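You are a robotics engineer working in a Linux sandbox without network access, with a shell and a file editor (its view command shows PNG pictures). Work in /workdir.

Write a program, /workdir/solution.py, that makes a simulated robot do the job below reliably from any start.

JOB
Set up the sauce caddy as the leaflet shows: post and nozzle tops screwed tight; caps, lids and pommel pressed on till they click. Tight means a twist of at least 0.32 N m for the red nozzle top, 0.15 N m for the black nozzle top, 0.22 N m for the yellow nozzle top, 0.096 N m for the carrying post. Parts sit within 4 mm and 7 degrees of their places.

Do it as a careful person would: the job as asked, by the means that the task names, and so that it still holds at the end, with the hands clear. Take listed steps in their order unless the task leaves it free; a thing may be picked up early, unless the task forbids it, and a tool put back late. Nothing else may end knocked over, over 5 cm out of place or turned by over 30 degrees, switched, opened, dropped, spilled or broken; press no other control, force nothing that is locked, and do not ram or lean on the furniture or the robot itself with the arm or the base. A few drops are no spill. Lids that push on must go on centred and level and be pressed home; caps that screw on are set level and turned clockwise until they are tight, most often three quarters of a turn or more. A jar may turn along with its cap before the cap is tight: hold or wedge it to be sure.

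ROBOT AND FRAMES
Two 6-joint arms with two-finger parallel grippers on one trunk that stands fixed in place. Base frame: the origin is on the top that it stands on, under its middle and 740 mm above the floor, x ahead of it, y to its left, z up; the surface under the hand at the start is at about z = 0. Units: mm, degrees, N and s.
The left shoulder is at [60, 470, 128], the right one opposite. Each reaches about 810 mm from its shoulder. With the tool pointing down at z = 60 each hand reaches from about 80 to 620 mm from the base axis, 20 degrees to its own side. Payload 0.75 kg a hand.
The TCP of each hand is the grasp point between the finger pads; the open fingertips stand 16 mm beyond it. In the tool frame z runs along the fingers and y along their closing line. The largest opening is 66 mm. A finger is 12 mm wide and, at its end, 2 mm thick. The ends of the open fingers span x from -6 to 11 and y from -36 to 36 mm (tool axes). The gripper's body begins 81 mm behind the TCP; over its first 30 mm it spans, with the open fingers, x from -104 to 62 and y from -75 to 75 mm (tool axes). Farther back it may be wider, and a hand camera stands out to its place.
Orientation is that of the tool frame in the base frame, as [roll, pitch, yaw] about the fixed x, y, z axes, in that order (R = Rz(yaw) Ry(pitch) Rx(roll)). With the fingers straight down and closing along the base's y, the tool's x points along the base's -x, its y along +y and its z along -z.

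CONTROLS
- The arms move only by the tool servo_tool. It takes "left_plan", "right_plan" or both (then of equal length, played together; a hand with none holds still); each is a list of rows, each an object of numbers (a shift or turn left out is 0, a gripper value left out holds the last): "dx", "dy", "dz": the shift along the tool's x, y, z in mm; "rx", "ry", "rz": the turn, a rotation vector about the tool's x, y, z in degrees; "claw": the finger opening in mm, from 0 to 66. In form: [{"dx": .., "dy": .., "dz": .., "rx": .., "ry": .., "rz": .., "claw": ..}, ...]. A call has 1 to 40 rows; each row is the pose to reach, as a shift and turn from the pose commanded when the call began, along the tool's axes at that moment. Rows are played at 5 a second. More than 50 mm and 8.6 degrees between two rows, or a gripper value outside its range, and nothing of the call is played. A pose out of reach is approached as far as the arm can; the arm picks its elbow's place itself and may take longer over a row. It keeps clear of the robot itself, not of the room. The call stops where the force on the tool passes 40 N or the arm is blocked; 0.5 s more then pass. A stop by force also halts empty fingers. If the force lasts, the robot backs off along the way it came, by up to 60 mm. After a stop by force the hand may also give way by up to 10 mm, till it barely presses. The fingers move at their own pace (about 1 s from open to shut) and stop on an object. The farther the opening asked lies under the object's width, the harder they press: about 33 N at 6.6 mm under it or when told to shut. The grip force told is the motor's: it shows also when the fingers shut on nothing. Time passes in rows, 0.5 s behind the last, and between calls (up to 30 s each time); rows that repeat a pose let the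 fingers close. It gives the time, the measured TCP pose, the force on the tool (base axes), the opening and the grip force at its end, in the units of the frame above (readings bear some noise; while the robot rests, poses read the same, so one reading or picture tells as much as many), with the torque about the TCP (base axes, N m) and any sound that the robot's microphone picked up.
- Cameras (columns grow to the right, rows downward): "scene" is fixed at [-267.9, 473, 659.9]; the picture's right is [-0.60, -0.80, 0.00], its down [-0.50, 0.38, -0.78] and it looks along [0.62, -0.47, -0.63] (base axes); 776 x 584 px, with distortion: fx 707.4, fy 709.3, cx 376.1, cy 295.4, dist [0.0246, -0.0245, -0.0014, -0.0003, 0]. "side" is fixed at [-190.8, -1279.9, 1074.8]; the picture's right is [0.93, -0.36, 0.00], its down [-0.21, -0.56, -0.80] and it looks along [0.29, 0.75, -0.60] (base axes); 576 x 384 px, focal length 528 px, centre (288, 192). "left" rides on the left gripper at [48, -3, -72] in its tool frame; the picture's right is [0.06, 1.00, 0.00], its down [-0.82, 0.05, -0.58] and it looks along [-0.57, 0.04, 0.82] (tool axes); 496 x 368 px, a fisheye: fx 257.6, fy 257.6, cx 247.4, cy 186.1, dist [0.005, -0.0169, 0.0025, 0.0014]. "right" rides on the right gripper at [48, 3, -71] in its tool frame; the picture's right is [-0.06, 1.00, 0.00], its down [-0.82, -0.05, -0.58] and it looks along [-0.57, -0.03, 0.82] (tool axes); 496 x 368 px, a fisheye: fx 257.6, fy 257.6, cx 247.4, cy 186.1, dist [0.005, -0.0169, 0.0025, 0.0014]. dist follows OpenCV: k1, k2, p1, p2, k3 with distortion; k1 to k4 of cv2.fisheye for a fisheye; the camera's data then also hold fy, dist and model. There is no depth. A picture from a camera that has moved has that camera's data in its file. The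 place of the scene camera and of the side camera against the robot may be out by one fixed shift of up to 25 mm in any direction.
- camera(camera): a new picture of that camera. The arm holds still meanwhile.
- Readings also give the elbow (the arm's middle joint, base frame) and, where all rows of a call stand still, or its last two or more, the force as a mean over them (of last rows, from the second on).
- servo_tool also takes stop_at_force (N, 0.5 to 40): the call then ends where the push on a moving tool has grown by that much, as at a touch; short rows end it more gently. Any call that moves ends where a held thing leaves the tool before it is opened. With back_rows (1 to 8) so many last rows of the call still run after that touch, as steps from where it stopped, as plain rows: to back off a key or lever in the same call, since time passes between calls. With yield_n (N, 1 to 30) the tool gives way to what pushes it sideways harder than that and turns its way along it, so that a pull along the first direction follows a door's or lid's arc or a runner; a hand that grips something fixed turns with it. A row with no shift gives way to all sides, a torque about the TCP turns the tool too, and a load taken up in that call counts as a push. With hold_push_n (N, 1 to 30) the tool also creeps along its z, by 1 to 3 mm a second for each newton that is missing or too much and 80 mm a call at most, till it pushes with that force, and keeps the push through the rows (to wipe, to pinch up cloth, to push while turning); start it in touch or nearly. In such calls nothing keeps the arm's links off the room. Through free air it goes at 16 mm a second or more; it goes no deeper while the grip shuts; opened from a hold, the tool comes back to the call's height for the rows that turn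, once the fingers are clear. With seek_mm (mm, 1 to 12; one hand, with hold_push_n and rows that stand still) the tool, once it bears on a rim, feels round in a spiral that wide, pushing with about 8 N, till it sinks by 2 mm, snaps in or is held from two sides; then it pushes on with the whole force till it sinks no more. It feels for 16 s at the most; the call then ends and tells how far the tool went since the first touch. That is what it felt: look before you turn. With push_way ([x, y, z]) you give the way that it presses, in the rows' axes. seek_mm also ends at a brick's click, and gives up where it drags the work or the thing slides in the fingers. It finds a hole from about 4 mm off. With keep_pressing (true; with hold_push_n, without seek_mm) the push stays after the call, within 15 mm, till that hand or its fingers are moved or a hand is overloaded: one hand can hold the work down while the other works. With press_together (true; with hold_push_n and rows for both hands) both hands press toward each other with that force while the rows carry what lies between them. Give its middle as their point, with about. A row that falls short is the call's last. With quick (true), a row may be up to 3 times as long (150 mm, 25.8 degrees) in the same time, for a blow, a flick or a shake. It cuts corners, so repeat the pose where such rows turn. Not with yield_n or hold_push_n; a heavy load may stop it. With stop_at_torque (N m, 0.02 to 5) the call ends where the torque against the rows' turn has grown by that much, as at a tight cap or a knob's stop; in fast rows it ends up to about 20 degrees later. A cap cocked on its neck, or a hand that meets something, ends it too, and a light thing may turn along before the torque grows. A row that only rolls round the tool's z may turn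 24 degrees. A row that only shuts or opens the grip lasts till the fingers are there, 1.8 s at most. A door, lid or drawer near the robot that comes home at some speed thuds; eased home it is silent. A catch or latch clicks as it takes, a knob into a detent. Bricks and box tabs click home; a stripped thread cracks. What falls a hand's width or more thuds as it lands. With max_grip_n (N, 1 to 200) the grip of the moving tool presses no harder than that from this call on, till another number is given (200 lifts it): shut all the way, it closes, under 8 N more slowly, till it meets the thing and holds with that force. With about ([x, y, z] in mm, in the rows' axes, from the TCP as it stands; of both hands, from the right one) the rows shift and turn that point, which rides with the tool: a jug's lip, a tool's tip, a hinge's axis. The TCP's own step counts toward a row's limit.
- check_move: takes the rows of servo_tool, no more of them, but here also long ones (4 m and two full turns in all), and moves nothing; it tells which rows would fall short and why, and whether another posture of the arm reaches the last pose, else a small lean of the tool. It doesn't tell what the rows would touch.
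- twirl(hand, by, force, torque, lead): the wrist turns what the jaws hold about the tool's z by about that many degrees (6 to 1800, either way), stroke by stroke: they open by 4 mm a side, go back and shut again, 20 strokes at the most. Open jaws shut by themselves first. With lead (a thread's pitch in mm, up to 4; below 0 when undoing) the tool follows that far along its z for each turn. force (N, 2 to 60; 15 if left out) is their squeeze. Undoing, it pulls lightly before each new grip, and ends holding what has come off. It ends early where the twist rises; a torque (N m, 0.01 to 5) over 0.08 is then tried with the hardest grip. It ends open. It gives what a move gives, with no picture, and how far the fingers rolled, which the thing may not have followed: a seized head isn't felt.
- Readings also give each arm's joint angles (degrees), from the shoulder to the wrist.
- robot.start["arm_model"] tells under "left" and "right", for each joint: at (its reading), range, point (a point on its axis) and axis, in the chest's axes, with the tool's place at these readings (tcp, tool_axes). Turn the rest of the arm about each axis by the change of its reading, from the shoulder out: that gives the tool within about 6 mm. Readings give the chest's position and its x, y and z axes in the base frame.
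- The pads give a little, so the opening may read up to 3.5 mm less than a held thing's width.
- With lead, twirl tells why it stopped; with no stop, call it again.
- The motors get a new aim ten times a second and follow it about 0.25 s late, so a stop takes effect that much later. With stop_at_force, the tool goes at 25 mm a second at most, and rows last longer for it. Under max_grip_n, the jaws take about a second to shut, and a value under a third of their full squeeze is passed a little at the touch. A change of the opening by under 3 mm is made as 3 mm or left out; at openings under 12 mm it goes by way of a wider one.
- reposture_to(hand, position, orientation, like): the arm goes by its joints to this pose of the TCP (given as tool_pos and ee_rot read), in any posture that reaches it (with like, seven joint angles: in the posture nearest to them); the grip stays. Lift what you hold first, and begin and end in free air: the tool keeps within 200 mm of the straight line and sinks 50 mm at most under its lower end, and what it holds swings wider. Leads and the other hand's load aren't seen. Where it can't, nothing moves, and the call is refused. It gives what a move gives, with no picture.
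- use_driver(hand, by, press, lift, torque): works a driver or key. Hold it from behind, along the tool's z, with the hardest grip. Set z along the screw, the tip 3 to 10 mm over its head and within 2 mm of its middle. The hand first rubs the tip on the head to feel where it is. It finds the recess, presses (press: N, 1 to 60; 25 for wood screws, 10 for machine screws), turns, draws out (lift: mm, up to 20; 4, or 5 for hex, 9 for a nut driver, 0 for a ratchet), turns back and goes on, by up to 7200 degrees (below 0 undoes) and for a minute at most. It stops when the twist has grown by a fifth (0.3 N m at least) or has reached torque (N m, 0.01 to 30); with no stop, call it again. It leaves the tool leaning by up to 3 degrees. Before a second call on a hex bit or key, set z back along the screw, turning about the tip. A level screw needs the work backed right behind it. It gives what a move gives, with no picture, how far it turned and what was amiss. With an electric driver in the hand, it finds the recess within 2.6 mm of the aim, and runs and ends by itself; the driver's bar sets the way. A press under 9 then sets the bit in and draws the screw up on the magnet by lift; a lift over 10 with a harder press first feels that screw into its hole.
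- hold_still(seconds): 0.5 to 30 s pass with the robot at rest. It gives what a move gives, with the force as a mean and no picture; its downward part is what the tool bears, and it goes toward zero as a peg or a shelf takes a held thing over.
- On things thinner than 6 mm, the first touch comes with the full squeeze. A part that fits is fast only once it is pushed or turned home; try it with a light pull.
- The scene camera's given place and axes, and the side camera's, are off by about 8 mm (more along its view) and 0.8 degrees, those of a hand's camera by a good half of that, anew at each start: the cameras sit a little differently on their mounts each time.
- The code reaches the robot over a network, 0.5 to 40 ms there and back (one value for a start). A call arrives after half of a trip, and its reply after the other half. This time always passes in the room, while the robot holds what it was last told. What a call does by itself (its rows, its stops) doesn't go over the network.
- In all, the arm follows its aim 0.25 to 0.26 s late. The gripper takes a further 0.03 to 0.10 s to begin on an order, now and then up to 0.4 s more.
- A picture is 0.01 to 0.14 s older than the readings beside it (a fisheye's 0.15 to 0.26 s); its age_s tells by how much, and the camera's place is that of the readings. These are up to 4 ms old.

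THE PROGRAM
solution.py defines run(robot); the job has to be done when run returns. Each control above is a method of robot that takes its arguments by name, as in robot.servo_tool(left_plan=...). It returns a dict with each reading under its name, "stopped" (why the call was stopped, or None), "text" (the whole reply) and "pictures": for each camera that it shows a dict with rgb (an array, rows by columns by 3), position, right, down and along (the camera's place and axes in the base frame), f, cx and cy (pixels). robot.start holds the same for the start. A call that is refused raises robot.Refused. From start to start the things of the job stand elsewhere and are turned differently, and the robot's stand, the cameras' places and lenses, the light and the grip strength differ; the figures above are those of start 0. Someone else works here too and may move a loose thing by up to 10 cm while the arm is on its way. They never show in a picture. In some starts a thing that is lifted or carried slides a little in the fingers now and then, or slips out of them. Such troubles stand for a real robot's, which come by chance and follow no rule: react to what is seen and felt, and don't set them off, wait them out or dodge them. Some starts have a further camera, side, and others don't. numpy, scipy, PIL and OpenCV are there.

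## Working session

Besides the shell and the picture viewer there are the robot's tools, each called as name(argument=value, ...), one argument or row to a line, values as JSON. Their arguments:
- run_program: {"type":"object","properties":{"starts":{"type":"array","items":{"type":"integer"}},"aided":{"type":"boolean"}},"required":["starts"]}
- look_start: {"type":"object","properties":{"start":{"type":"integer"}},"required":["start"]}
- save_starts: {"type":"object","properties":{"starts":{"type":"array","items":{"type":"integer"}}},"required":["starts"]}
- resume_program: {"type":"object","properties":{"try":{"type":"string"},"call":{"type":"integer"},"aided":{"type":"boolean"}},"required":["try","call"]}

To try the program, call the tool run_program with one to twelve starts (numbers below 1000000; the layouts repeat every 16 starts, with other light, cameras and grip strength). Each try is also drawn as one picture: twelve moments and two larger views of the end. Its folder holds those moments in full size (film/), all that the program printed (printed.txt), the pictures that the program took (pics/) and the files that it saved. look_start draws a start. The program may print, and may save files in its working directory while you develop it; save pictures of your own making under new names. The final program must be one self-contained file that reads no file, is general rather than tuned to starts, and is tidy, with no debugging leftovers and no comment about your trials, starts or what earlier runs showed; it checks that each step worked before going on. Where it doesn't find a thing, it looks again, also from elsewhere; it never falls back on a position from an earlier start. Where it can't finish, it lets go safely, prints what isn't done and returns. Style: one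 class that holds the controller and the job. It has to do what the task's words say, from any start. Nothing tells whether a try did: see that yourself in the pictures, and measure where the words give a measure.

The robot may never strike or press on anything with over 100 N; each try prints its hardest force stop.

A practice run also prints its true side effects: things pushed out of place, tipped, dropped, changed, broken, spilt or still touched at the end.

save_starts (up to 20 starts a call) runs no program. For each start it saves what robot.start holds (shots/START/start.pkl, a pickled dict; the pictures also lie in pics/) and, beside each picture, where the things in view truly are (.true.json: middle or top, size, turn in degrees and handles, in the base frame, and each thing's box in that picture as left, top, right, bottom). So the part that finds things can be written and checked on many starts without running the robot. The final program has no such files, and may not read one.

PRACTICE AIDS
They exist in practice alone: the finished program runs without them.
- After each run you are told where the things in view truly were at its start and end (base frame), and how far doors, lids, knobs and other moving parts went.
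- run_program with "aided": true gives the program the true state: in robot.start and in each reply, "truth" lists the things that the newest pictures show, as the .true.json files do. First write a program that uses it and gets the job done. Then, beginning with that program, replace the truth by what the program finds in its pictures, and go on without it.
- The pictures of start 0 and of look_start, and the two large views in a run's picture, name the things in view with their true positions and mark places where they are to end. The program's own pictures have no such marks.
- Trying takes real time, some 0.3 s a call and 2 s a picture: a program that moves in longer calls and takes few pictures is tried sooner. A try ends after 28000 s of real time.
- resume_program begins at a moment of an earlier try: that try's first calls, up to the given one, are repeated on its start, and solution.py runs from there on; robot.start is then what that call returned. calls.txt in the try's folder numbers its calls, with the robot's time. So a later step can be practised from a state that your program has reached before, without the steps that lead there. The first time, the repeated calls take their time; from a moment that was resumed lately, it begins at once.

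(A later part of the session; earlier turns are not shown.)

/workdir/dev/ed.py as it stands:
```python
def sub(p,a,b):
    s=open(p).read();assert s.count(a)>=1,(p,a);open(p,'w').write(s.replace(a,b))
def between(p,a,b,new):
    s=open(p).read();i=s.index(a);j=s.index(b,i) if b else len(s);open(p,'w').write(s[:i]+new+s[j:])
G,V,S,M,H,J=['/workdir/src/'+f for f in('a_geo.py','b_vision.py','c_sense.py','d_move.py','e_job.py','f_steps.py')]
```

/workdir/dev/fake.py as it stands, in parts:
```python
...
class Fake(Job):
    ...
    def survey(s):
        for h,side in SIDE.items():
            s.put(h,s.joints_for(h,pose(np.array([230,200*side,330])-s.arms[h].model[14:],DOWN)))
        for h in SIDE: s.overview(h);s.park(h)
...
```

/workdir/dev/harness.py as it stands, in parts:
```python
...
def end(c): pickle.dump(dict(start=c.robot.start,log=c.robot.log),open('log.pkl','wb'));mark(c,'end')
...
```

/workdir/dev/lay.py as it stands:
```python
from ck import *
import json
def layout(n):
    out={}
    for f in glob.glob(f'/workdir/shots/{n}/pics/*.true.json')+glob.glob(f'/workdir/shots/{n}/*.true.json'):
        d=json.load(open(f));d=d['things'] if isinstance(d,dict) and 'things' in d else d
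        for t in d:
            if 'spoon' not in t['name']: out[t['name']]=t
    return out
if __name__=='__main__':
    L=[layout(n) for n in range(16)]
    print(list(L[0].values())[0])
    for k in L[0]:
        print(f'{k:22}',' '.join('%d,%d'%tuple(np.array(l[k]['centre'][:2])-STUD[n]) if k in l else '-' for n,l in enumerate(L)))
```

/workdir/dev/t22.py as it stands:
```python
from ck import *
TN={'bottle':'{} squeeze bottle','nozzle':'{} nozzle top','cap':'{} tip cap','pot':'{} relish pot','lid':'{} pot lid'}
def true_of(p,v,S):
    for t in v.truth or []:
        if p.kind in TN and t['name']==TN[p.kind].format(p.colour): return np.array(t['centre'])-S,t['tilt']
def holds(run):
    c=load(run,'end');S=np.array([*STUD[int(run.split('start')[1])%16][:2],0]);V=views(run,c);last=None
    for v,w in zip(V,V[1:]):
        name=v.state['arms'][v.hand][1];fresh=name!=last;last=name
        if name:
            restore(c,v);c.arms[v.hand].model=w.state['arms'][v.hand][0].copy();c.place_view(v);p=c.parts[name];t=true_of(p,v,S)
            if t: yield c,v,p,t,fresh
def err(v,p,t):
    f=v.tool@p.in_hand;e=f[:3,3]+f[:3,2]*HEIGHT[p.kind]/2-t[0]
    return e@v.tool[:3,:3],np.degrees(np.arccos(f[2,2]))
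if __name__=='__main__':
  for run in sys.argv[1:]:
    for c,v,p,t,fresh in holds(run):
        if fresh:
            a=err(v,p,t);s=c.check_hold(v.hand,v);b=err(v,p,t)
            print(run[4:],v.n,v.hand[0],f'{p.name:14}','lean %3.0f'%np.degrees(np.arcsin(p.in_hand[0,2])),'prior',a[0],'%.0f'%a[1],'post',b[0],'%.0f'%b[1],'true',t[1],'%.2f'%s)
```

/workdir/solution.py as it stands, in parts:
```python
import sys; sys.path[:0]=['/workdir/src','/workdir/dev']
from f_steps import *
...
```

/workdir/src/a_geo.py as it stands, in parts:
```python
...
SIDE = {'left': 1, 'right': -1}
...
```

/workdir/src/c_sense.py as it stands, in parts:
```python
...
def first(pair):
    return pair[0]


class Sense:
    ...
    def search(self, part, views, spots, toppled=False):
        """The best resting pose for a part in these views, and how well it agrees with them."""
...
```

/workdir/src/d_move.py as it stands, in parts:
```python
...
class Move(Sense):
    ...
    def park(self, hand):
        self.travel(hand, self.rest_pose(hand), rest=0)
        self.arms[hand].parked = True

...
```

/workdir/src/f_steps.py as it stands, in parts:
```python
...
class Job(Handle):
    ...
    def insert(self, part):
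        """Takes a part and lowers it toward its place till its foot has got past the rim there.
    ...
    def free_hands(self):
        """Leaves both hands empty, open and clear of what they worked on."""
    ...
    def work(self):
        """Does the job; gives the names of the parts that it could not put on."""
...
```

```bash
cd /workdir; cat src/f_steps.py; cat dev/harness.py
```

```text
from e_job import *

TIGHT = {'post': 0.096, 'red nozzle': 0.32, 'black nozzle': 0.15, 'yellow nozzle': 0.22}
# How high over the foot of its carrier each kind of part sits, once it is home.
SEAT = {'nozzle': 102, 'cap': 30, 'lid': 35, 'pommel': 158}
# For each kind of part, the heights over its place at which it would catch on a rim and at
# which it is surely past that rim, and how far off the middle it may be.
ENTRY = {'post': (11, 6, 2.5), 'bottle': (28, 23, 2.0), 'nozzle': (12, 8.5, 1.2), 'cap': (14, 9, 1.2),
         'pot': (14, 9, 1.5), 'lid': (9, 6, 1.0), 'spoon': (30, 23, 1.5), 'pommel': (13, 8, 1.2)}
SPOON_LEANS = [(lean, lean) for lean in range(24, 73, 6)]


def canted(ring, way, angle):
    """The pose of a bottle that is tipped in its ring, over the edge of its foot."""
    foot = ring - min(2.5, angle / 2.5) * way + RADIUS['bottle'] * np.sin(np.radians(angle)) * EZ
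    return pose(foot, about(np.cross(EZ, way), angle))


class Job(Handle):
    # ------------------------------------------------------------ setting parts on their places

    def place_of(self, part):
        if part.carrier is None:
            return carry(self.plate, np.array([part.place]))[0]
        return self.parts[part.carrier].frame[:3, 3] + SEAT[part.kind] * EZ

    def base_of(self, part):
        """The place on the plate over which a part belongs."""
        return self.place_of(part) if part.carrier is None else self.base_of(self.parts[part.carrier])

    def sight(self, part, view):
        """Corrects where, seen from above, a part and those under it stand on the caddy."""
        base, offsets = self.base_of(part), level_grid(4, 1)
        spots = base + (part.frame[2, 3] - base[2]) * EZ + offsets[np.hypot(*offsets[:, :2].T) < 4.2]
        rough = best_trial(part, pose(spots, part.frame[:3, :3]), [view], [self.usable(view, part)])[1]
        score, frame = self.best_fit(part, view, [part.frame, rough], [1, 1, 0.1, 0.01, 0.01, 0.01])
        if score > 0.5 and level_distance(frame[:3, 3], base) < 5.5:
            shift = pose((frame - part.frame)[:3, 3] * [1, 1, 0])
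            for other in self.standing_about():
                if other is part or other.placed and level_distance(middle(other), frame[:3, 3]) < 15:
                    other.frame = shift @ other.frame
        return score

    def lookout(self, hand, part, over):
        """A pose near over from which fingers and held part leave the carrier in plain view."""
        arm, carrier = self.arms[hand], self.parts[part.carrier]
        shifts = (level_grid(75, 25) + np.array([0, 20, 45, 75, 110])[:, None, None] * EZ).reshape(-1, 3)
        tools = pose(shifts) @ over
        view = SimpleNamespace(**{**vars(arm.view), 'camera': nudged(arm.mount, arm.model[8:14])})
        free = 1 - silhouette(view, finger_bodies(self.gap(hand)) + bodies(part, part.in_hand), 6)
        free[:25] = free[-25:] = free[:, :60] = free[:, -60:] = 0
        points = carry(inverse(tools) @ carrier.frame, skin(carrier.kind, 20, 3))
        hidden = 1 - sample(free, project(view, points)).mean(1)
        costs = 25 * hidden + np.linalg.norm(shifts, axis=1) / 25
        return tools[(costs + self.rate(hand, tools, self.gap(hand), self.load(hand))).argmin()]

    def size_up(self, hand, part, over):
        """Measures the held part, and its carrier, and brings the tool to the pose over."""
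        carrier = None if part.carrier == 'post' else self.parts.get(part.carrier)
        self.travel(hand, over if carrier is None else self.lookout(hand, part, over))
        view = self.look(hand)
        self.check_hold(hand, view)
        if carrier is not None:
            if self.sight(carrier, view) < 0.3:
                raise Trouble(f'the {carrier.name} is not in its place')
            self.travel(hand, over, rest=0)

    def insert(self, part):
        """Takes a part and lowers it toward its place till its foot has got past the rim there.

        Where it lands on the rim, it is tried next where the opening then most likely is.
        Gives the hand and the tool's pose at which the part would be home.
        """
        rim, entered, play = ENTRY[part.kind]
        hover, *stages = [40, 34.5, 29, 24.5, 20] if part.kind == 'spoon' else [rim + 5, entered - 3]
        hand, goal = self.fetch(part, self.place_of(part), SPOON_LEANS if part.kind == 'spoon' else LEANS)
        offsets = level_grid(4 * play, play / 3)
        chances = (1 + np.sum(offsets ** 2, axis=1) / (1.3 * play) ** 2) ** -2.5

        def fits(spots):
            return np.exp(-(level_distance(spots[..., None, :], offsets) / play) ** 4)

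        def tool_at(offset):
            return pose(self.place_of(part) + offset, goal[:3, :3]) @ inverse(part.in_hand)

        self.clicked = False
        for tried in range(16):
            if tried % 4 == 0:
                self.size_up(hand, part, tool_at((hover + 9) * EZ))
            offset = offsets[(fits(offsets) @ chances).argmax()]
            tool, foot = tool_at(offset), part.in_hand[:3, 3]
            self.settle(hand, raised(tool, hover), foot, within=(0.6, 0.6, 2.5), tries=6)
            spot = offset + self.miss(hand, tool, foot)
            miss = self.lower(hand, tool, stages)
            print('   entered', offset, spot, miss)
            if miss[2] < entered:
                return hand, pose(miss * [1, 1, 0]) @ tool
            chances *= 1 - 0.8 * fits(spot)
            self.slide(hand, raised(tool, hover + 7), rest=1)
        raise Trouble(f'the {part.name} does not go in')

    def come_off(self, hand, part, rise):
        """Draws the open fingers up off a part on the caddy, and checks that it stays there.

        They first dip a little, which frees a fingertip that has caught in the part's wall.
        """
        tool = self.tool(hand)
        for dip in (6, 10):
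            self.slide(hand, raised(tool, -dip), 4, free=False, rest=1)
            self.slide(hand, raised(tool, rise), rest=1)
            if self.sight(part, self.look(hand)) > 0.38:
                return
        raise Trouble(f'the {part.name} does not sit in its place')

    def stand_in(self, part):
        """Stands a bottle or pot in its ring, or a spoon in its socket."""
        hand, tool = self.insert(part)
        miss = self.lower(hand, tool, [10, 4, -1.5] if part.kind == 'spoon' else [-1.5], 6)
        print('   down', miss)
        if miss[2] > ENTRY[part.kind][1] * 0.7:
            raise Trouble(f'the {part.name} does not go down')
        self.release(hand, pose(self.place_of(part), (tool @ part.in_hand)[:3, :3]))
        self.refit(part, self.look(hand), 5)
        part.placed = True

    def set_on_thread(self, part):
        hand, tool = self.insert(part)
        self.slide(hand, raised(tool, 3 if part.kind == 'nozzle' else -1), 3, free=False)
        print('   down', self.miss(hand, tool, part.in_hand[:3, 3]))
        self.let_go(hand, pose(self.place_of(part) + 5 * EZ * (part.kind == 'nozzle')))
        part.placed = True

    def press(self, hand, tool):
        """Pushes harder and harder, with the tool over this pose, till something clicks."""
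        for force in (6, 11, 16, 21, 26, 31, 36):
            print('   press', force, self.miss(hand, tool), self.now[hand + '_force'], self.clicked)
            if self.clicked:
                break
            self.bear(hand, raised(tool, self.miss(hand, tool)[2]), -force * EZ, rest=2)

    def press_on(self, part):
        """Sets a cap, lid or pommel on its carrier and presses it with the fingers round it."""
        hand, tool = self.insert(part)
        self.slide(hand, raised(tool, 1), 3, free=False)
        self.press(hand, tool)
        self.let_go(hand, pose(self.place_of(part)))
        part.placed = True
        self.come_off(hand, part, 22)
        if not self.clicked:
            raise Trouble(f'the {part.name} did not click')

    def press_from_above(self, part):
        """Presses a part that sits on its carrier home with the shut fingertips."""
        top = part.frame[:3, 3] + HEIGHT[part.kind] * EZ
        tools = pose(top, facing(*(a.ravel() for a in np.meshgrid(YAWS, (0, 12, -12, 24))))) @ pose(-16.5 * EZ)
        ignore = [other for other in self.standing_about() if level_distance(middle(other), top) < 15]
        costs = {hand: self.rate(hand, tools, 0, ignore=ignore) + 30 * np.hypot(*tools[:, :2, 2].T)
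                 for hand in SIDE}
        hand = min(SIDE, key=lambda h: costs[h].min())
        tool = tools[costs[hand].argmin()]
        self.travel(hand, raised(tool, 25), claw=OPEN)
        self.claw(hand, 0, max_grip_n=200)
        self.settle(hand, raised(tool, 9), 16 * EZ, within=(0.8, 0.8, 2))
        self.clicked = False
        self.slide(hand, tool, 3, free=False)
        self.press(hand, tool)
        self.slide(hand, raised(tool, 30), claw=OPEN)
        if not self.clicked:
            raise Trouble(f'the {part.name} did not click')

    # ------------------------------------------------------------ screwing

    def around(self, hand, part, height, yaw):
        """Upright tool poses whose pads are at this height of an upright part."""
        return self.within_reach(hand, pose(part.frame[:3, 3] + height * EZ, facing(yaw)) @ pose(-PAD))

    def reach_round(self, part, height):
        """Brings the open hand that has most room for turning round a part."""
        tools = {hand: self.around(hand, part, height, YAWS) for hand in SIDE}
        costs = {hand: np.minimum(self.rate(hand, tools[hand], GRIP_WIDTH[part.kind] + 12, ignore=[part]), 99)
                 + 200 * np.hypot(*tools[hand][:, :2, 2].T) for hand in SIDE}
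        hand = min(SIDE, key=lambda h: costs[h].mean() + 2 * self.arms[h].parked)
        tool = tools[hand][(costs[hand] + 2 * self.effort(hand, tools[hand])).argmin()]
        if np.linalg.norm(self.miss(hand, tool)) > 15:
            self.travel(hand, self.within_reach(hand, raised(tool, 15)), claw=opening_for(part.kind))
        self.settle(hand, tool, within=(1.5, 1.5, 3), tries=3)
        return hand

    def regrip(self, hand, part, height, rolled, squeeze):
        """Opens the fingers a little, rolls them to this angle, and grips the part again."""
        tool = self.around(hand, part, height, heading(-self.tool(hand)[:3, 0]))
        self.bear(hand, tool, 0 * EZ, claw=GRIP_WIDTH[part.kind] + 12, rest=2)
        self.roll(hand, rolled - self.rolled(hand), 24)
        tool = self.around(hand, part, height, heading(-self.tool(hand)[:3, 0]))
        self.settle(hand, tool, within=(0.8, 0.8, 1.8), tries=4)
        if abs(self.claw(hand, 0, max_grip_n=squeeze) - GRIP_WIDTH[part.kind] + 1.5) > 3:
            raise Trouble(f'the {part.name} is not between the fingers')

    def stroke(self, hand, part, height, squeeze, push, torque):
        """Turns a part clockwise as far as the wrist goes; tells whether it ran freely."""
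        self.regrip(hand, part, height, -145, squeeze)
        if push:
            self.bear(hand, self.tool(hand), -push * EZ)
        return self.roll(hand, 145 - self.rolled(hand), 12, stop_at_torque=torque)

    def tighten(self, hand, part, steps):
        """Turns the gripped part on in small steps; tells whether it got tight."""
        twists, wanted = [0.0], 1.25 * TIGHT[part.name] + 0.07
        for _ in range(steps):
            self.roll(hand, 4, 4, rest=3)
            twists.append(self.twist(hand))
            if np.mean(twists[-2:]) > wanted and len(twists) > 2:
                self.roll(hand, 4, 4, rest=3)
                print('   twists', np.round(100 * np.array(twists + [self.twist(hand)])))
                return True
        print('   twists', np.round(100 * np.array(twists)))
        return False

    def screw_post(self, post):
        hand = self.reach_round(post, 115)
        for _ in range(9):
            if not self.stroke(hand, post, 115, 15, 0, 0.1):
                self.regrip(hand, post, 115, min(self.rolled(hand), 40), 200)
                if self.tighten(hand, post, 20):
                    self.claw(hand, opening_for('post'))
                    return
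        raise Trouble('the post does not get tight')

    def wedging(self, hand, nozzle, bottle, ring):
        """The way to cant a bottle, and the grip on its top, that leave most room for turning."""
        inward = unit((shoulder(hand) - self.arms[hand].model[14:] - ring) * [1, 1, 0])
        grips = pose((SEAT['nozzle'] + 8) * EZ, facing(YAWS)) @ pose(-PAD)
        load, choices = (nozzle, pose(PAD + 8 * EZ, DOWN)), []
        for way in about(EZ, YAWS)[..., 0]:
            costs = np.max([self.rate(hand, canted(ring, way, angle) @ grips, 40, load, [bottle])
                            for angle in (3, 10, 18)], axis=0)
            costs = np.max([np.roll(costs, k) for k in range(5)], axis=0) + 0.01 * costs
            choices.append((costs.min() - 3 * way @ inward, way, grips[costs.argmin()]))
        cost, way, grip = min(choices, key=first)
        if np.isinf(cost):
            raise Trouble(f'there is no room to wedge the {bottle.name}')
        return way, grip

    def tighten_wedged(self, hand, nozzle, bottle):
        """Cants the bottle till it jams in its ring, tightens its top, and sets it upright again."""
        ring = self.place_of(bottle)
        way, grip = self.wedging(hand, nozzle, bottle, ring)
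        self.regrip(hand, nozzle, 8, -SIDE[hand] * self.joints_for(hand, pose(ring) @ grip)[5], 200)
        self.slide(hand, canted(ring, way, 11) @ grip, 5, free=False)
        for angle in (12.5, 14.5):
            self.bear(hand, canted(ring, way, angle) @ grip, 4 * way - 4 * EZ, rest=1)
            print('   cant', angle, self.miss(hand, canted(ring, way, angle) @ grip), way)
            tight = self.tighten(hand, nozzle, 7)
            tool = about(np.cross(EZ, way), -angle) @ self.tool(hand)[:3, :3]
            grip = inverse(pose(ring)) @ self.around(hand, nozzle, 8, heading(-tool[:, 0]))
            if tight:
                break
        self.slide(hand, raised(pose(ring) @ grip, 2), 5, free=False)
        self.slide(hand, raised(pose(ring) @ grip, -1), 3, free=False)
        return tight

    def screw_nozzle(self, nozzle):
        """Runs a top down under a push that keeps its bottle still, then tightens it."""
        bottle = self.parts[nozzle.carrier]
        bottle.frame = pose(self.place_of(bottle))
        nozzle.frame = pose(self.place_of(nozzle) + 5 * EZ)
        hand = self.reach_round(nozzle, 8)
        for count in range(7):
            free = self.stroke(hand, nozzle, 8, 200, 12, 0.15)
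            nozzle.frame = pose(self.place_of(nozzle) + max(0, 3 - 2 * count) * EZ)
            if (count >= 2 or not free) and self.tighten_wedged(hand, nozzle, bottle):
                self.bear(hand, self.tool(hand), 0 * EZ, claw=opening_for('nozzle'), rest=3)
                nozzle.frame = pose(self.place_of(nozzle))
                self.come_off(hand, nozzle, 18)
                return
        raise Trouble(f'the {nozzle.name} does not get tight')

    # ------------------------------------------------------------ the job

    def mount(self, part):
        if part.kind in ('post', 'nozzle'):
            if not part.placed:
                self.set_on_thread(part)
            (self.screw_post if part.kind == 'post' else self.screw_nozzle)(part)
        elif part.carrier is not None:
            (self.press_from_above if part.placed else self.press_on)(part)
        elif not part.placed:
            self.stand_in(part)
        part.done = True

    def put_back(self, hand):
        """Sets the held post or spoon in its holder again."""
        part = self.arms[hand].held
        tool = part.frame @ inverse(part.in_hand)
        self.slide(hand, raised(self.tool(hand), 35))
        self.travel(hand, raised(tool, 45))
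        for _ in range(5):
            self.settle(hand, raised(tool, 33), part.in_hand[:3, 3], within=(0.7, 0.7, 3))
            if self.lower(hand, tool, range(25, -1, -5))[2] < 9:
                break
        self.release(hand, part.stand)

    def put_aside(self, hand):
        """Sets the held part down on a free spot, lying or standing as it is."""
        part = self.arms[hand].held
        frame = self.tool(hand) @ part.in_hand
        axis = np.sign(frame[2, 2]) * EZ if abs(frame[2, 2]) > 0.5 else unit(frame[:3, 2] * [1, 1, 0])
        axes = about(EZ, YAWS) @ swing(frame[:3, 2], axis) @ frame[:3, :3]
        lowest = (np.vstack(BODIES[part.kind]) @ axes[0, 2]).min()
        tools = np.vstack([pose(spot - lowest * EZ - HEIGHT[part.kind] / 2 * axes[:, :, 2] * [1, 1, 0], axes)
                           for spot in self.free_spots(part, 120 * SIDE[hand], 8)]) @ inverse(part.in_hand)
        costs = self.rate(hand, tools, opening_for(part.kind)) + self.effort(hand, tools)
        self.slide(hand, raised(self.tool(hand), 25))
        self.set_down(hand, tools[(costs + self.whim * self.dice.random(len(costs))).argmin()])

    def free_hands(self):
        """Leaves both hands empty, open and clear of what they worked on."""
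        for hand, arm in self.arms.items():
            if arm.held is not None:
                (self.put_aside if arm.held.stand is None else self.put_back)(hand)
            elif not arm.parked:
                if arm.adrift:
                    self.bear(hand, self.tool(hand), 0 * EZ)
                if self.clearance(hand, self.joints(hand)[None], self.gap(hand))[0] < 4:
                    self.bear(hand, self.tool(hand), 0 * EZ, claw=min(OPEN, self.gap(hand) + 18), rest=3)
                    backs = self.tool(hand) @ pose(np.array([-30 * EZ, -15 * EZ, 30 * EX, 0 * EZ]))
                    self.slide(hand, backs[self.rate(hand, backs, self.gap(hand)).argmin()])

    def recover(self, part):
        """Frees the hands and finds out where the part has got to."""
        self.free_hands()
        if part.frame is not None and part.carrier in (None, *self.done()):
            place = self.place_of(part)
            if level_distance(part.frame[:3, 3], place) < 25:
                last, part.frame, part.placed = part.frame, pose(place + 2 * EZ), True
                if self.sight(part, self.look_from(self.viewpoint(middle(part), 170, slant=25))) > 0.5:
                    part.frame = raised(part.frame, -2)
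                    return
                part.frame, part.placed = last, False
        self.find(part)

    def persist(self, step, part, attempts):
        """Does a step on a part; where that goes wrong, again and in other ways."""
        for attempt in range(attempts):
            self.whim = 3.0 * attempt
            try:
                if attempt or part.frame is None or any(arm.held for arm in self.arms.values()):
                    self.recover(part)
                return step(part)
            except (Trouble, ValueError) as trouble:
                print(f'{part.name}: {trouble}')
        with contextlib.suppress(Trouble, ValueError):
            self.free_hands()

    def done(self):
        return [part.name for part in self.parts.values() if part.done]

    def work(self):
        """Does the job; gives the names of the parts that it could not put on."""
        self.survey()
        *rest, pommel = self.parts.values()
        for part in 2 * rest + [pommel]:
            if part.done or part.carrier not in (None, *self.done()):
                continue
            if part.kind in ('post', 'bottle'):
                for low in self.parts.values():
                    if low.kind in ('nozzle', 'cap') and not low.placed:
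                        self.persist(self.prepare, low, 3)
            self.persist(self.mount, part, 6)
        for hand in SIDE:
            self.park(hand)
        return [part.name for part in self.parts.values() if not part.done]
import sys,pickle,time,os,traceback,copy
import numpy as np
np.set_printoptions(suppress=True,linewidth=170,precision=1)
def snapshot(c):
    return dict(parts={k:(p.frame,p.in_hand,p.done) for k,p in c.parts.items()},arms={h:(a.model.copy(),a.held and a.held.name) for h,a in c.arms.items()},gains=dict(c.gains),plate=c.plate,by=[f.name for f in traceback.extract_stack() if '/src/' in f.filename or 'solution' in f.filename])
def truth(c,*words):
    for e in c.robot.log[::-1]:
        if e['name']=='camera':
            return [(t['name'][:9],np.round(t['centre'],1).tolist(),t['yaw'],t['tilt']) for t in e['r'].get('truth',[]) if any(w in t['name'] for w in words)]
class Spy:
    "robot wrapper that logs"
    def __init__(s,r,n=0): s.r=r;s.start=r.start;s.Refused=r.Refused;s.log=[];s.n=n;s.c=None
    def __getattr__(s,name):
        f=getattr(s.r,name)
        def g(**k):
            r=f(**k);s.n+=1
            s.log.append(dict(n=s.n,name=name,k=k,r=r,last=s.c.now if s.c is not None and name=='camera' else None,state=snapshot(s.c) if s.c is not None and name=='camera' else None))
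            t=[l for l in r['text'].split('\n') if not l.startswith(('left_','right_','chest','clock','stops so')) and 'joints allow' not in l] if name!='camera' else []
            if t: print(f'   [{s.n} {name}]',' | '.join(t)[:420])
            return r
        return g
def mark(c,name):
    d={k:v for k,v in vars(c).items() if k!='robot'}
    pickle.dump((c.robot.n,d),open(f'ck_{name}.pkl','wb'));print(f'MARK {name} call {c.robot.n} t={c.now["clock"]}')
def begin(cls,robot,ck=None):
    sys.stdout=open('out.txt','w',buffering=1)
    s=Spy(robot);c=cls(s);s.c=c
    if ck:
        s.n,d=pickle.load(open(ck,'rb'));P=c.parts;vars(c).update(d);upgrade(c,P)
        for a in c.arms.values(): vars(a).setdefault('way',np.zeros(6));vars(a).setdefault('parked',True);vars(a).setdefault('busy',False)
        if 'left_tool_pos' in robot.start: c.now=robot.start
    return c
def end(c): pickle.dump(dict(start=c.robot.start,log=c.robot.log),open('log.pkl','wb'));mark(c,'end')
def guard(c,f):
    try: f()
    except Exception: traceback.print_exc(file=sys.stdout)
    end(c)
def st(c,h,tag=''):
    M=c.tool(h);print(tag,h[0],'tcp',M[:3,3],'z',(M[:3,2]*57.3).round(1)[:2],'gap',c.gap(h),'grip',c.now[h+'_grip_force'],'F',c.now[h+'_force'],'M',c.now[h+'_moment'],'t',c.now['clock'])
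def sideview(c,h,target,dist,yaws,leans,minclear=6):
    "tool pose whose camera has target ~18 deg above its axis"
    import e_job as J
    best=None
    for l in leans:
        for y in yaws:
            R=J.facing(y,l);T=J.pose(np.array(target,float)-R@(c.arms[h].mount[:3,3]+dist*J.unit(np.array([-.25,0,1]))),R)
            q=c.joints_for(h,T)
            if J.joint_room(q)>0 and c.clearance(h,q[None],66)[0]>minclear: print('sideview',y,l);return T

def short(v):
    from types import SimpleNamespace as N
    if isinstance(v,N): return getattr(v,'name',None) or ('view' if hasattr(v,'rgb') else '{'+' '.join(f'{k}={short(x)}' for k,x in vars(v).items())+'}')
    if isinstance(v,np.ndarray):
        if v.shape==(4,4): return f'<{v[:3,3]} z{(v[:3,2]*57.3).round(1)}>'
        return str(v.round(2)) if v.size<10 else f'arr{v.shape}'
    if isinstance(v,(tuple,list)): return '('+','.join(short(x) for x in v[:6])+')'
    if isinstance(v,float): return f'{v:.2f}'
    return str(v)
def trace(cls,names):
    "subclass that prints calls and results"
    class T(cls): pass
    depth=[0]
    def wrap(n):
        f=getattr(cls,n)
        def g(s,*a,**k):
            pre='  '*depth[0];depth[0]+=1;n0=s.robot.n
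            big=n in('take','mount','survey','recover')
            if big: print(pre+f'>{n}',*[short(x) for x in a],f'[{n0}] t={s.now["clock"]}')
            try: r=f(s,*a,**k)
            except Exception as e: print(pre+f'!{n}',*[short(x) for x in a][:1],repr(e),f'[{s.robot.n}]');raise
            finally: depth[0]-=1
            extra=''
            for x in a:
                if hasattr(x,'kind') and n in('refit','inspect','find','sight'): extra=('%.2f '%x.score if n=='refit' else '')+short(x.frame)
            if n=='check_hold': extra=short(s.arms[a[0]].held.in_hand)
            if n=='look': r_=f'agree {r.agree}'
            else: r_=short(r)
            print(pre+f'{n}',*[short(x) for x in a][:1],'->',r_,extra,f'[{s.robot.n}]')
            return r
        setattr(T,n,g)
    for n in names.split():
        if hasattr(cls,n): wrap(n)
    return T

def upgrade(c,P):
    "old checkpoints -> current part list"
    old=c.parts
    if 'brown pommel' in old:
        old['pommel']=old.pop('brown pommel');old['first spoon'],old['third spoon']=old['third spoon'],old['first spoon']
        for k,p in P.items():
            p.frame=old[k].frame
            if p.place is not None and np.hypot(*(p.frame[:2,3]-p.place[:2]))<6 or p.kind=='nozzle' and p.frame[2,3]>100: p.placed=p.done=True
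        c.parts=P
    else:
        for k,p in P.items():
            for a,v in vars(p).items(): vars(old[k]).setdefault(a,v)
            old[k].colour,old[k].place=p.colour,p.place

NAMES='mount take refit check_hold hand_over righting inspect find set_down sight reach_round recover put_aside press_from_above'
def whole(Job,robot,ck=None):
    class X(Job):
        def mount(s,p):
            Job.mount(s,p);mark(s,p.name.replace(' ','_'))
        def survey(s):
            if ck: return
            Job.survey(s);mark(s,'survey')
            for p in s.parts.values(): print('  ',p.name,short(p.frame))
        def recover(s,p):
            mark(s,f'trouble{s.robot.n}');Job.recover(s,p)
    c=begin(trace(X,NAMES),robot,ck)
    guard(c,lambda:print('LEFT OVER',c.work(),'plate',short(c.plate),heading_(c.plate)))
def heading_(f): return round(float(np.degrees(np.arctan2(f[1,0],f[0,0]))),2)
```

```bash
cd /workdir; cat dev/names.py | head -40; cat > dev/build.py <<'EOF'
"""src/*.py -> one file with one class"""
import re,sys
files=['a_geo','b_vision','c_sense','d_move','e_job','f_steps']
top,methods=[],[]
for f in files:
    s=open(f'/workdir/src/{f}.py').read()
    s=re.sub(r'^from [a-f]_\w+ import \*\n','',s,flags=re.M)
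    s=re.sub(r"^ *print\('   .*\n",'',s,flags=re.M)
    s=re.sub(r"^ *part\.score = score\n",'',s,flags=re.M)
    m=re.search(r'^class (Sense|Move|Handle|Job)\b.*\n',s,flags=re.M)
    if m:
        rest=s[m.end():]
        e=re.search(r'^def ',rest,flags=re.M)
        tail=rest[e.start():] if e else ''
        top.append(s[:m.start()]);methods.append(rest[:e.start()] if e else rest)
    else: top.append(s)
out='\n\n\n'.join(t.strip('\n') for t in top)
out+='\n\n\nclass Job:\n    """Sees with the hand cameras, leads both arms, and puts the parts on one by one."""\n\n'
out+='\n\n'.join(m.strip('\n') for m in methods)+'\n\n\n'+tail
open(sys.argv[1] if len(sys.argv)>1 else '/workdir/tmp/built.py','w').write(out)
print(len(out.split('\n')),'lines, longest',max(map(len,out.split('\n'))))
EOF
python - <<'EOF'
import sys; sys.path.insert(0,'/workdir/dev')
from ed import *
sub(J,'''        """Does the job; gives the names of the parts that it could not put on."""
        self.survey()
        *rest, pommel''','''        """Does the job, and takes up once more at the end what did not work at first."""
        self.survey()
        *rest, pommel''')
sub(J,'''        for hand in SIDE:
            self.park(hand)
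        return [part.name for part in self.parts.values() if not part.done]
''','''
    def finish(self):
        """Takes the hands away; gives the names of the parts that are not on."""
        for attempt in range(3):
            self.whim = 3.0 * attempt
            with contextlib.suppress(Trouble, ValueError):
                self.free_hands()
                for hand, arm in self.arms.items():
                    if not arm.parked:
                        self.park(hand)
                break
        return [part.name for part in self.parts.values() if not part.done]


def run(robot):
    job = Job(robot)
    try:
        job.work()
    except (Trouble, ValueError) as trouble:
        print(f'Cannot go on: {trouble}.')
    missing = job.finish()
    print(f'Not done: {", ".join(missing)}.' if missing else 'The caddy is set up.')
''')
s=open('/workdir/dev/harness.py').read()
s=s.replace("print('LEFT OVER',c.work(),","print('LEFT OVER',c.work() or c.finish(),")
open('/workdir/dev/harness.py','w').write(s)
EOF
grep -n "work()" dev/fake.py; python dev/build.py; python dev/names.py; python dev/names.py tmp/built.py; cat solution.py
```

```text
"undefined names / attributes check"
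import ast,sys,builtins,re
def check(src):
    t=ast.parse(src);defined=set(dir(builtins));used=[]
    for n in ast.walk(t):
        if isinstance(n,(ast.FunctionDef,ast.ClassDef)): defined.add(n.name)
        elif isinstance(n,ast.arg): defined.add(n.arg)
        elif isinstance(n,ast.Name): (used.append(n) if isinstance(n.ctx,ast.Load) else defined.add(n.id))
        elif isinstance(n,ast.alias): defined.add((n.asname or n.name).split('.')[0])
        elif isinstance(n,ast.ExceptHandler) and n.name: defined.add(n.name)
    return defined,used,t
import symtable
def globals_used(st):
    out={s.get_name() for s in st.get_symbols() if s.is_global() and s.is_referenced()}
    for ch in st.get_children(): out|=globals_used(ch)
    return out
def run(files):
    known=set(dir(builtins));alls=''
    for f in files:
        src=re.sub(r'from \w+ import \*','',open(f).read());alls+=src;st=symtable.symtable(src,f,'exec')
        known|={s.get_name() for s in st.get_symbols() if s.is_assigned() or s.is_imported() or s.is_namespace()}
        bad=globals_used(st)-known
        if bad: print(f,'UNDEFINED',bad)
    meths=set(re.findall(r'    def (\w+)\(self',alls));attrs=set(re.findall(r'self\.(\w+)',alls));setattrs={n.attr for n in ast.walk(ast.parse(alls)) if isinstance(n,ast.Attribute) and isinstance(n.ctx,ast.Store)}
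    print('missing attrs',attrs-meths-setattrs,'| unused methods',meths-attrs-{'__init__','work'},'| unused globals',{k for k in known-set(dir(builtins)) if len(re.findall(r'\b'+k+r'\b',alls))<2})
if __name__=='__main__':
    import glob;run(sys.argv[1:] or sorted(glob.glob('/workdir/src/*.py')))
103:        try: left=c.work()
1946 lines, longest 112
missing attrs set() | unused methods {'finish'} | unused globals set()
missing attrs set() | unused methods {'finish'} | unused globals set()
import sys; sys.path[:0]=['/workdir/src','/workdir/dev']
from f_steps import *
from harness import *
def run(robot):
    whole(Job,robot)
```

```bash
cd /workdir; sed -i 's/try: left=c.work()/try: left=c.work() or c.finish()/' dev/fake.py
```

```text
(no output)
```

run_program(
  starts=[16,22,25,28],
  aided=true,
)

```text
start 16: the program ran to its end; ended at 1499 s after 993 calls; force stops 2, the hardest at 40 N; side effects: none; picture: runs/038_start16/film.png
truly, at the start (base frame, mm): red squeeze bottle middle [328.0, 292.0, 66.0], turned -123.0 degrees; black squeeze bottle middle [392.0, 144.0, 66.0], turned 97.0 degrees; yellow squeeze bottle middle [133.0, 331.0, 57.0], turned -159.0 degrees; green relish pot middle [407.0, -275.0, 31.0], turned -90.0 degrees; relish spoon middle [427.0, 60.0, 60.0], turned -90.0 degrees; orange relish pot middle [212.0, -292.0, 31.0], turned -44.0 degrees; relish spoon middle [427.0, 10.0, 60.0], turned -90.0 degrees; blue relish pot middle [341.0, -260.0, 31.0], turned -5.0 degrees; relish spoon middle [427.0, -40.0, 60.0], turned -90.0 degrees; red nozzle top middle [407.0, 218.0, 31.0], turned -90.0 degrees; red tip cap middle [154.0, 141.0, 7.0], turned 59.0 degrees; black nozzle top middle [205.0, 224.0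, 31.0], turned 33.0 degrees; black tip cap middle [398.0, 368.0, 7.0], turned -128.0 degrees; yellow nozzle top middle [317.0, 218.0, 31.0], turned -90.0 degrees; yellow tip cap middle [362.0, 375.0, 7.0], turned 38.0 degrees; green pot lid middle [219.0, -373.0, 15.0], turned -177.0 degrees
truly, at the end (base frame, mm): red squeeze bottle middle [324.0, 61.0, 72.0], turned 58.0 degrees; black squeeze bottle middle [324.0, -18.0, 72.0], turned 27.0 degrees; yellow squeeze bottle middle [325.0, -98.0, 72.0], turned -9.0 degrees; green relish pot middle [225.0, 61.0, 37.0], turned -45.0 degrees; relish spoon middle [331.0, -176.0, 66.0], turned -89.0 degrees; orange relish pot middle [224.0, -19.0, 37.0], turned -30.0 degrees; relish spoon middle [276.0, -177.0, 66.0], turned -89.0 degrees; blue relish pot middle [225.0, -99.0, 37.0], turned 24.0 degrees; relish spoon middle [221.0, -176.0, 66.0], turned -90.0 degrees; red nozzle top middle [324.0, 61.0, 138.0], turned 108.0 degrees; red tip cap middle [282.0, 8.0, 22.0], turned 112.0 degrees; black nozzle top middle [324.0, -18.0, 138.0], turned -78.0 degrees; black tip cap middle [324.0, -18.0, 156.0], turned 104.0 degrees; yellow nozzle top middle [325.0, -98.0, 138.0], turned 66.0 degrees; yellow tip cap middle [325.0, -98.0, 156.0], turned 60.0 degrees; green pot lid middle [225.0, 61.0, 56.0], turned -133.0 degrees

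start 22: the program ran to its end; ended at 1027 s after 745 calls; force stops 0; side effects: none; picture: runs/038_start22/film.png
truly, at the start (base frame, mm): red squeeze bottle middle [464.0, 210.0, 66.0], turned -161.0 degrees; black squeeze bottle middle [443.0, 389.0, 57.0], turned 23.0 degrees; yellow squeeze bottle middle [168.0, 360.0, 57.0], turned -118.0 degrees; green relish pot middle [449.0, -280.0, 31.0], turned 158.0 degrees; relish spoon middle [477.0, 60.0, 60.0], turned -90.0 degrees; orange relish pot middle [277.0, -275.0, 31.0], turned -90.0 degrees; relish spoon middle [477.0, 10.0, 60.0], turned -90.0 degrees; blue relish pot middle [367.0, -275.0, 31.0], turned -90.0 degrees; relish spoon middle [477.0, -40.0, 60.0], turned -90.0 degrees; red nozzle top middle [455.0, 285.0, 31.0], turned -124.0 degrees; red tip cap middle [247.0, 138.0, 16.0], turned 37.0 degrees; black nozzle top middle [265.0, 373.0, 22.0], turned 116.0 degrees; black tip cap middle [436.0, 18.0, 16.0], turned -103.0 degrees; yellow nozzle top middle [390.0, 235.0, 31.0], turned -96.0 degrees; yellow tip cap middle [482.0, 113.0, 16.0], turned 134.0 degrees; green pot lid middle [198.0, -424.0, 6.0], turned -3.0 degrees
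truly, at the end (base frame, mm): red squeeze bottle middle [377.0, 63.0, 72.0], turned 147.0 degrees; black squeeze bottle middle [375.0, -19.0, 72.0], turned 151.0 degrees; yellow squeeze bottle middle [374.0, -99.0, 72.0], turned -1.0 degrees; green relish pot middle [276.0, 62.0, 37.0], turned -155.0 degrees; relish spoon middle [378.0, -174.0, 66.0], turned -86.0 degrees; orange relish pot middle [275.0, -18.0, 37.0], turned -74.0 degrees; relish spoon middle [324.0, -174.0, 66.0], turned -88.0 degrees; blue relish pot middle [275.0, -97.0, 37.0], turned -63.0 degrees; relish spoon middle [269.0, -174.0, 66.0], turned -90.0 degrees; red nozzle top middle [377.0, 63.0, 138.0], turned 177.0 degrees; red tip cap middle [377.0, 63.0, 156.0], turned 12.0 degrees; black nozzle top middle [375.0, -19.0, 138.0], turned -37.0 degrees; black tip cap middle [375.0, -19.0, 156.0], turned 173.0 degrees; yellow nozzle top middle [374.0, -99.0, 138.0], turned 7.0 degrees; yellow tip cap middle [374.0, -99.0, 156.0], turned 67.0 degrees; green pot lid middle [276.0, 62.0, 56.0], turned 177.0 degrees

start 25: the program ran to its end; ended at 1120 s after 781 calls; force stops 0; side effects: none; picture: runs/038_start25/film.png
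truly, at the start (base frame, mm): red squeeze bottle middle [408.0, 342.0, 66.0], turned 178.0 degrees; black squeeze bottle middle [434.0, 444.0, 57.0], turned -15.0 degrees; yellow squeeze bottle middle [89.0, 269.0, 57.0], turned 154.0 degrees; green relish pot middle [407.0, -225.0, 31.0], turned -90.0 degrees; relish spoon middle [427.0, 110.0, 60.0], turned -90.0 degrees; orange relish pot middle [227.0, -225.0, 31.0], turned -90.0 degrees; relish spoon middle [427.0, 60.0, 60.0], turned -90.0 degrees; blue relish pot middle [323.0, -244.0, 31.0], turned 83.0 degrees; relish spoon middle [427.0, 10.0, 60.0], turned -90.0 degrees; red nozzle top middle [401.0, 205.0, 31.0], turned -17.0 degrees; red tip cap middle [146.0, 223.0, 7.0], turned -85.0 degrees; black nozzle top middle [224.0, 286.0, 31.0], turned -91.0 degrees; black tip cap middle [323.0, 411.0, 7.0], turned -5.0 degrees; yellow nozzle top middle [329.0, 221.0, 31.0], turned -97.0 degrees; yellow tip cap middle [453.0, 178.0, 16.0], turned 174.0 degrees; green pot lid middle [225.0, -313.0, 15.0], turned 52.0 degrees
truly, at the end (base frame, mm): red squeeze bottle middle [326.0, 115.0, 72.0], turned -30.0 degrees; black squeeze bottle middle [324.0, 35.0, 72.0], turned 152.0 degrees; yellow squeeze bottle middle [325.0, -43.0, 72.0], turned -32.0 degrees; green relish pot middle [223.0, 115.0, 37.0], turned -59.0 degrees; relish spoon middle [330.0, -122.0, 66.0], turned -85.0 degrees; orange relish pot middle [223.0, 35.0, 37.0], turned 14.0 degrees; relish spoon middle [275.0, -121.0, 66.0], turned -91.0 degrees; blue relish pot middle [224.0, -45.0, 37.0], turned 98.0 degrees; relish spoon middle [220.0, -123.0, 66.0], turned -89.0 degrees; red nozzle top middle [326.0, 115.0, 138.0], turned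 155.0 degrees; red tip cap middle [326.0, 115.0, 156.0], turned 95.0 degrees; black nozzle top middle [324.0, 35.0, 138.0], turned 78.0 degrees; black tip cap middle [324.0, 35.0, 156.0], turned 62.0 degrees; yellow nozzle top middle [325.0, -43.0, 138.0], turned 2.0 degrees; yellow tip cap middle [325.0, -43.0, 156.0], turned -85.0 degrees; green pot lid middle [223.0, 114.0, 56.0], turned 98.0 degrees

start 28: the program ran to its end; ended at 1066 s after 755 calls; force stops 0; side effects: none; picture: runs/038_start28/film.png
truly, at the start (base frame, mm): red squeeze bottle middle [520.0, 445.0, 57.0], turned -170.0 degrees; black squeeze bottle middle [436.0, 441.0, 57.0], turned 146.0 degrees; yellow squeeze bottle middle [165.0, 248.0, 57.0], turned -111.0 degrees; green relish pot middle [457.0, -225.0, 31.0], turned -90.0 degrees; relish spoon middle [477.0, 110.0, 60.0], turned -90.0 degrees; orange relish pot middle [277.0, -225.0, 31.0], turned -90.0 degrees; relish spoon middle [477.0, 60.0, 60.0], turned -90.0 degrees; blue relish pot middle [367.0, -225.0, 31.0], turned -90.0 degrees; relish spoon middle [477.0, 10.0, 60.0], turned -90.0 degrees; red nozzle top middle [371.0, 324.0, 31.0], turned 97.0 degrees; red tip cap middle [203.0, 192.0, 7.0], turned 80.0 degrees; black nozzle top middle [167.0, 357.0, 22.0], turned -174.0 degrees; black tip cap middle [410.0, 190.0, 16.0], turned 5.0 degrees; yellow nozzle top middle [390.0, 264.0, 31.0], turned -3.0 degrees; yellow tip cap middle [365.0, 424.0, 7.0], turned 75.0 degrees; green pot lid middle [122.0, -330.0, 6.0], turned 32.0 degrees
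truly, at the end (base frame, mm): red squeeze bottle middle [378.0, 114.0, 72.0], turned -30.0 degrees; black squeeze bottle middle [377.0, 33.0, 72.0], turned -61.0 degrees; yellow squeeze bottle middle [377.0, -44.0, 72.0], turned 29.0 degrees; green relish pot middle [277.0, 114.0, 37.0], turned -57.0 degrees; relish spoon middle [381.0, -122.0, 66.0], turned -90.0 degrees; orange relish pot middle [277.0, 33.0, 37.0], turned 17.0 degrees; relish spoon middle [326.0, -122.0, 66.0], turned -89.0 degrees; blue relish pot middle [277.0, -44.0, 37.0], turned -75.0 degrees; relish spoon middle [271.0, -122.0, 66.0], turned -91.0 degrees; red nozzle top middle [378.0, 114.0, 138.0], turned -101.0 degrees; red tip cap middle [378.0, 114.0, 156.0], turned 93.0 degrees; black nozzle top middle [377.0, 33.0, 138.0], turned 101.0 degrees; black tip cap middle [377.0, 33.0, 156.0], turned 65.0 degrees; yellow nozzle top middle [377.0, -44.0, 138.0], turned 111.0 degrees; yellow tip cap middle [377.0, -44.0, 156.0], turned 51.0 degrees; green pot lid middle [277.0, 114.0, 56.0], turned 170.0 degrees
```

```bash
cd /workdir; for s in 16 22 25 28; do echo == $s; grep -nE "^[a-z]+( [a-z]+)?: |LEFT OVER|Error|force on the tool" runs/038_start$s/out.txt | cut -c1-260; cat runs/038_start$s/printed.txt | head; done; cat dev/t36.py; python dev/t36.py 038_start16 038_start22 038_start25 038_start28
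```

```text
== 16
136:yellow nozzle: the yellow nozzle is not where it was
198:   [440 servo_tool] stopped in row 4 (left hand): the force on the tool passed its limit at 40 N (the readings are from after the stop); the commanded pose is now the measured one
250:   [527 servo_tool] stopped in row 3 (left hand): the force on the tool passed its limit at 40 N (the readings are from after the stop); the commanded pose is now the measured one
256:red cap: the red cap does not sit in its place
271:red cap: the red cap is not where it was
276:red cap: the red cap is nowhere to be seen
281:red cap: the red cap is nowhere to be seen
286:red cap: the red cap is nowhere to be seen
300:red cap: the red cap is not where it was
422:red cap: there is no way to take the red cap
431:red cap: the red cap is not where it was
442:red cap: there is no way to take the red cap
447:red cap: the red cap is nowhere to be seen
452:red cap: the red cap is nowhere to be seen
461:red cap: the red cap is not where it was
478:LEFT OVER ['red cap'] plate <[-1.5 -4.   0. ] z[ 0.   0.  57.3]> 0.43
== 22
366:LEFT OVER [] plate <[-2.1 -2.3  0. ] z[ 0.   0.  57.3]> -0.72
== 25
207:yellow cap: there is no way to take the yellow cap
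219:yellow cap: there is no way to take the yellow cap
229:yellow cap: there is no way to take the yellow cap
429:LEFT OVER [] plate <[-1.9  0.2  0. ] z[ 0.   0.  57.3]> 0.33
== 28
24:yellow cap: the yellow cap is not where it was
367:LEFT OVER [] plate <[-0.5  0.5  0. ] z[ 0.   0.  57.3]> 0.03
import sys,re,collections
T=collections.defaultdict(list)
for run in sys.argv[1:]:
    cur=None
    for l in open(f'/workdir/runs/{run}/out.txt'):
        m=re.match(r'>mount ([a-z ]+) \[',l)
        if m: cur=m.group(1);T[cur].append([run.split('start')[1],0])
        if l.startswith('   entered'): T[cur][-1][1]+=1
for k,v in T.items(): print(f'{k:14}',' '.join(f'{s}:{n}' for s,n in v if n))
post           16:1 22:1 25:1 28:1
yellow bottle  16:1 22:1 25:1 28:1
black bottle   16:2 22:1 25:1 28:1
red bottle     16:1 22:1 25:1 28:1
yellow nozzle  16:1 22:2 25:1 28:1
black nozzle   16:1 22:1 25:1 28:2
red nozzle     16:6 22:1 25:1 28:1
yellow cap     16:1 22:1 25:1 28:1
black cap      16:1 22:1 25:1 28:1
red cap        16:1 22:1 25:1 28:1
green pot      16:1 22:1 25:2 28:1
orange pot     16:1 22:1 25:1 28:1
blue pot       16:1 22:1 25:1 28:1
green lid      16:5 22:2 25:1 28:1
orange lid     16:1 22:1 25:3 28:3
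blue lid       16:1 22:1 25:2 28:1
first spoon    16:1 22:1 25:1 28:1
second spoon   16:1 22:1 25:1 28:1
third spoon    16:1 22:1 25:1 28:4
pommel         16:1 22:1 25:1 28:1
```

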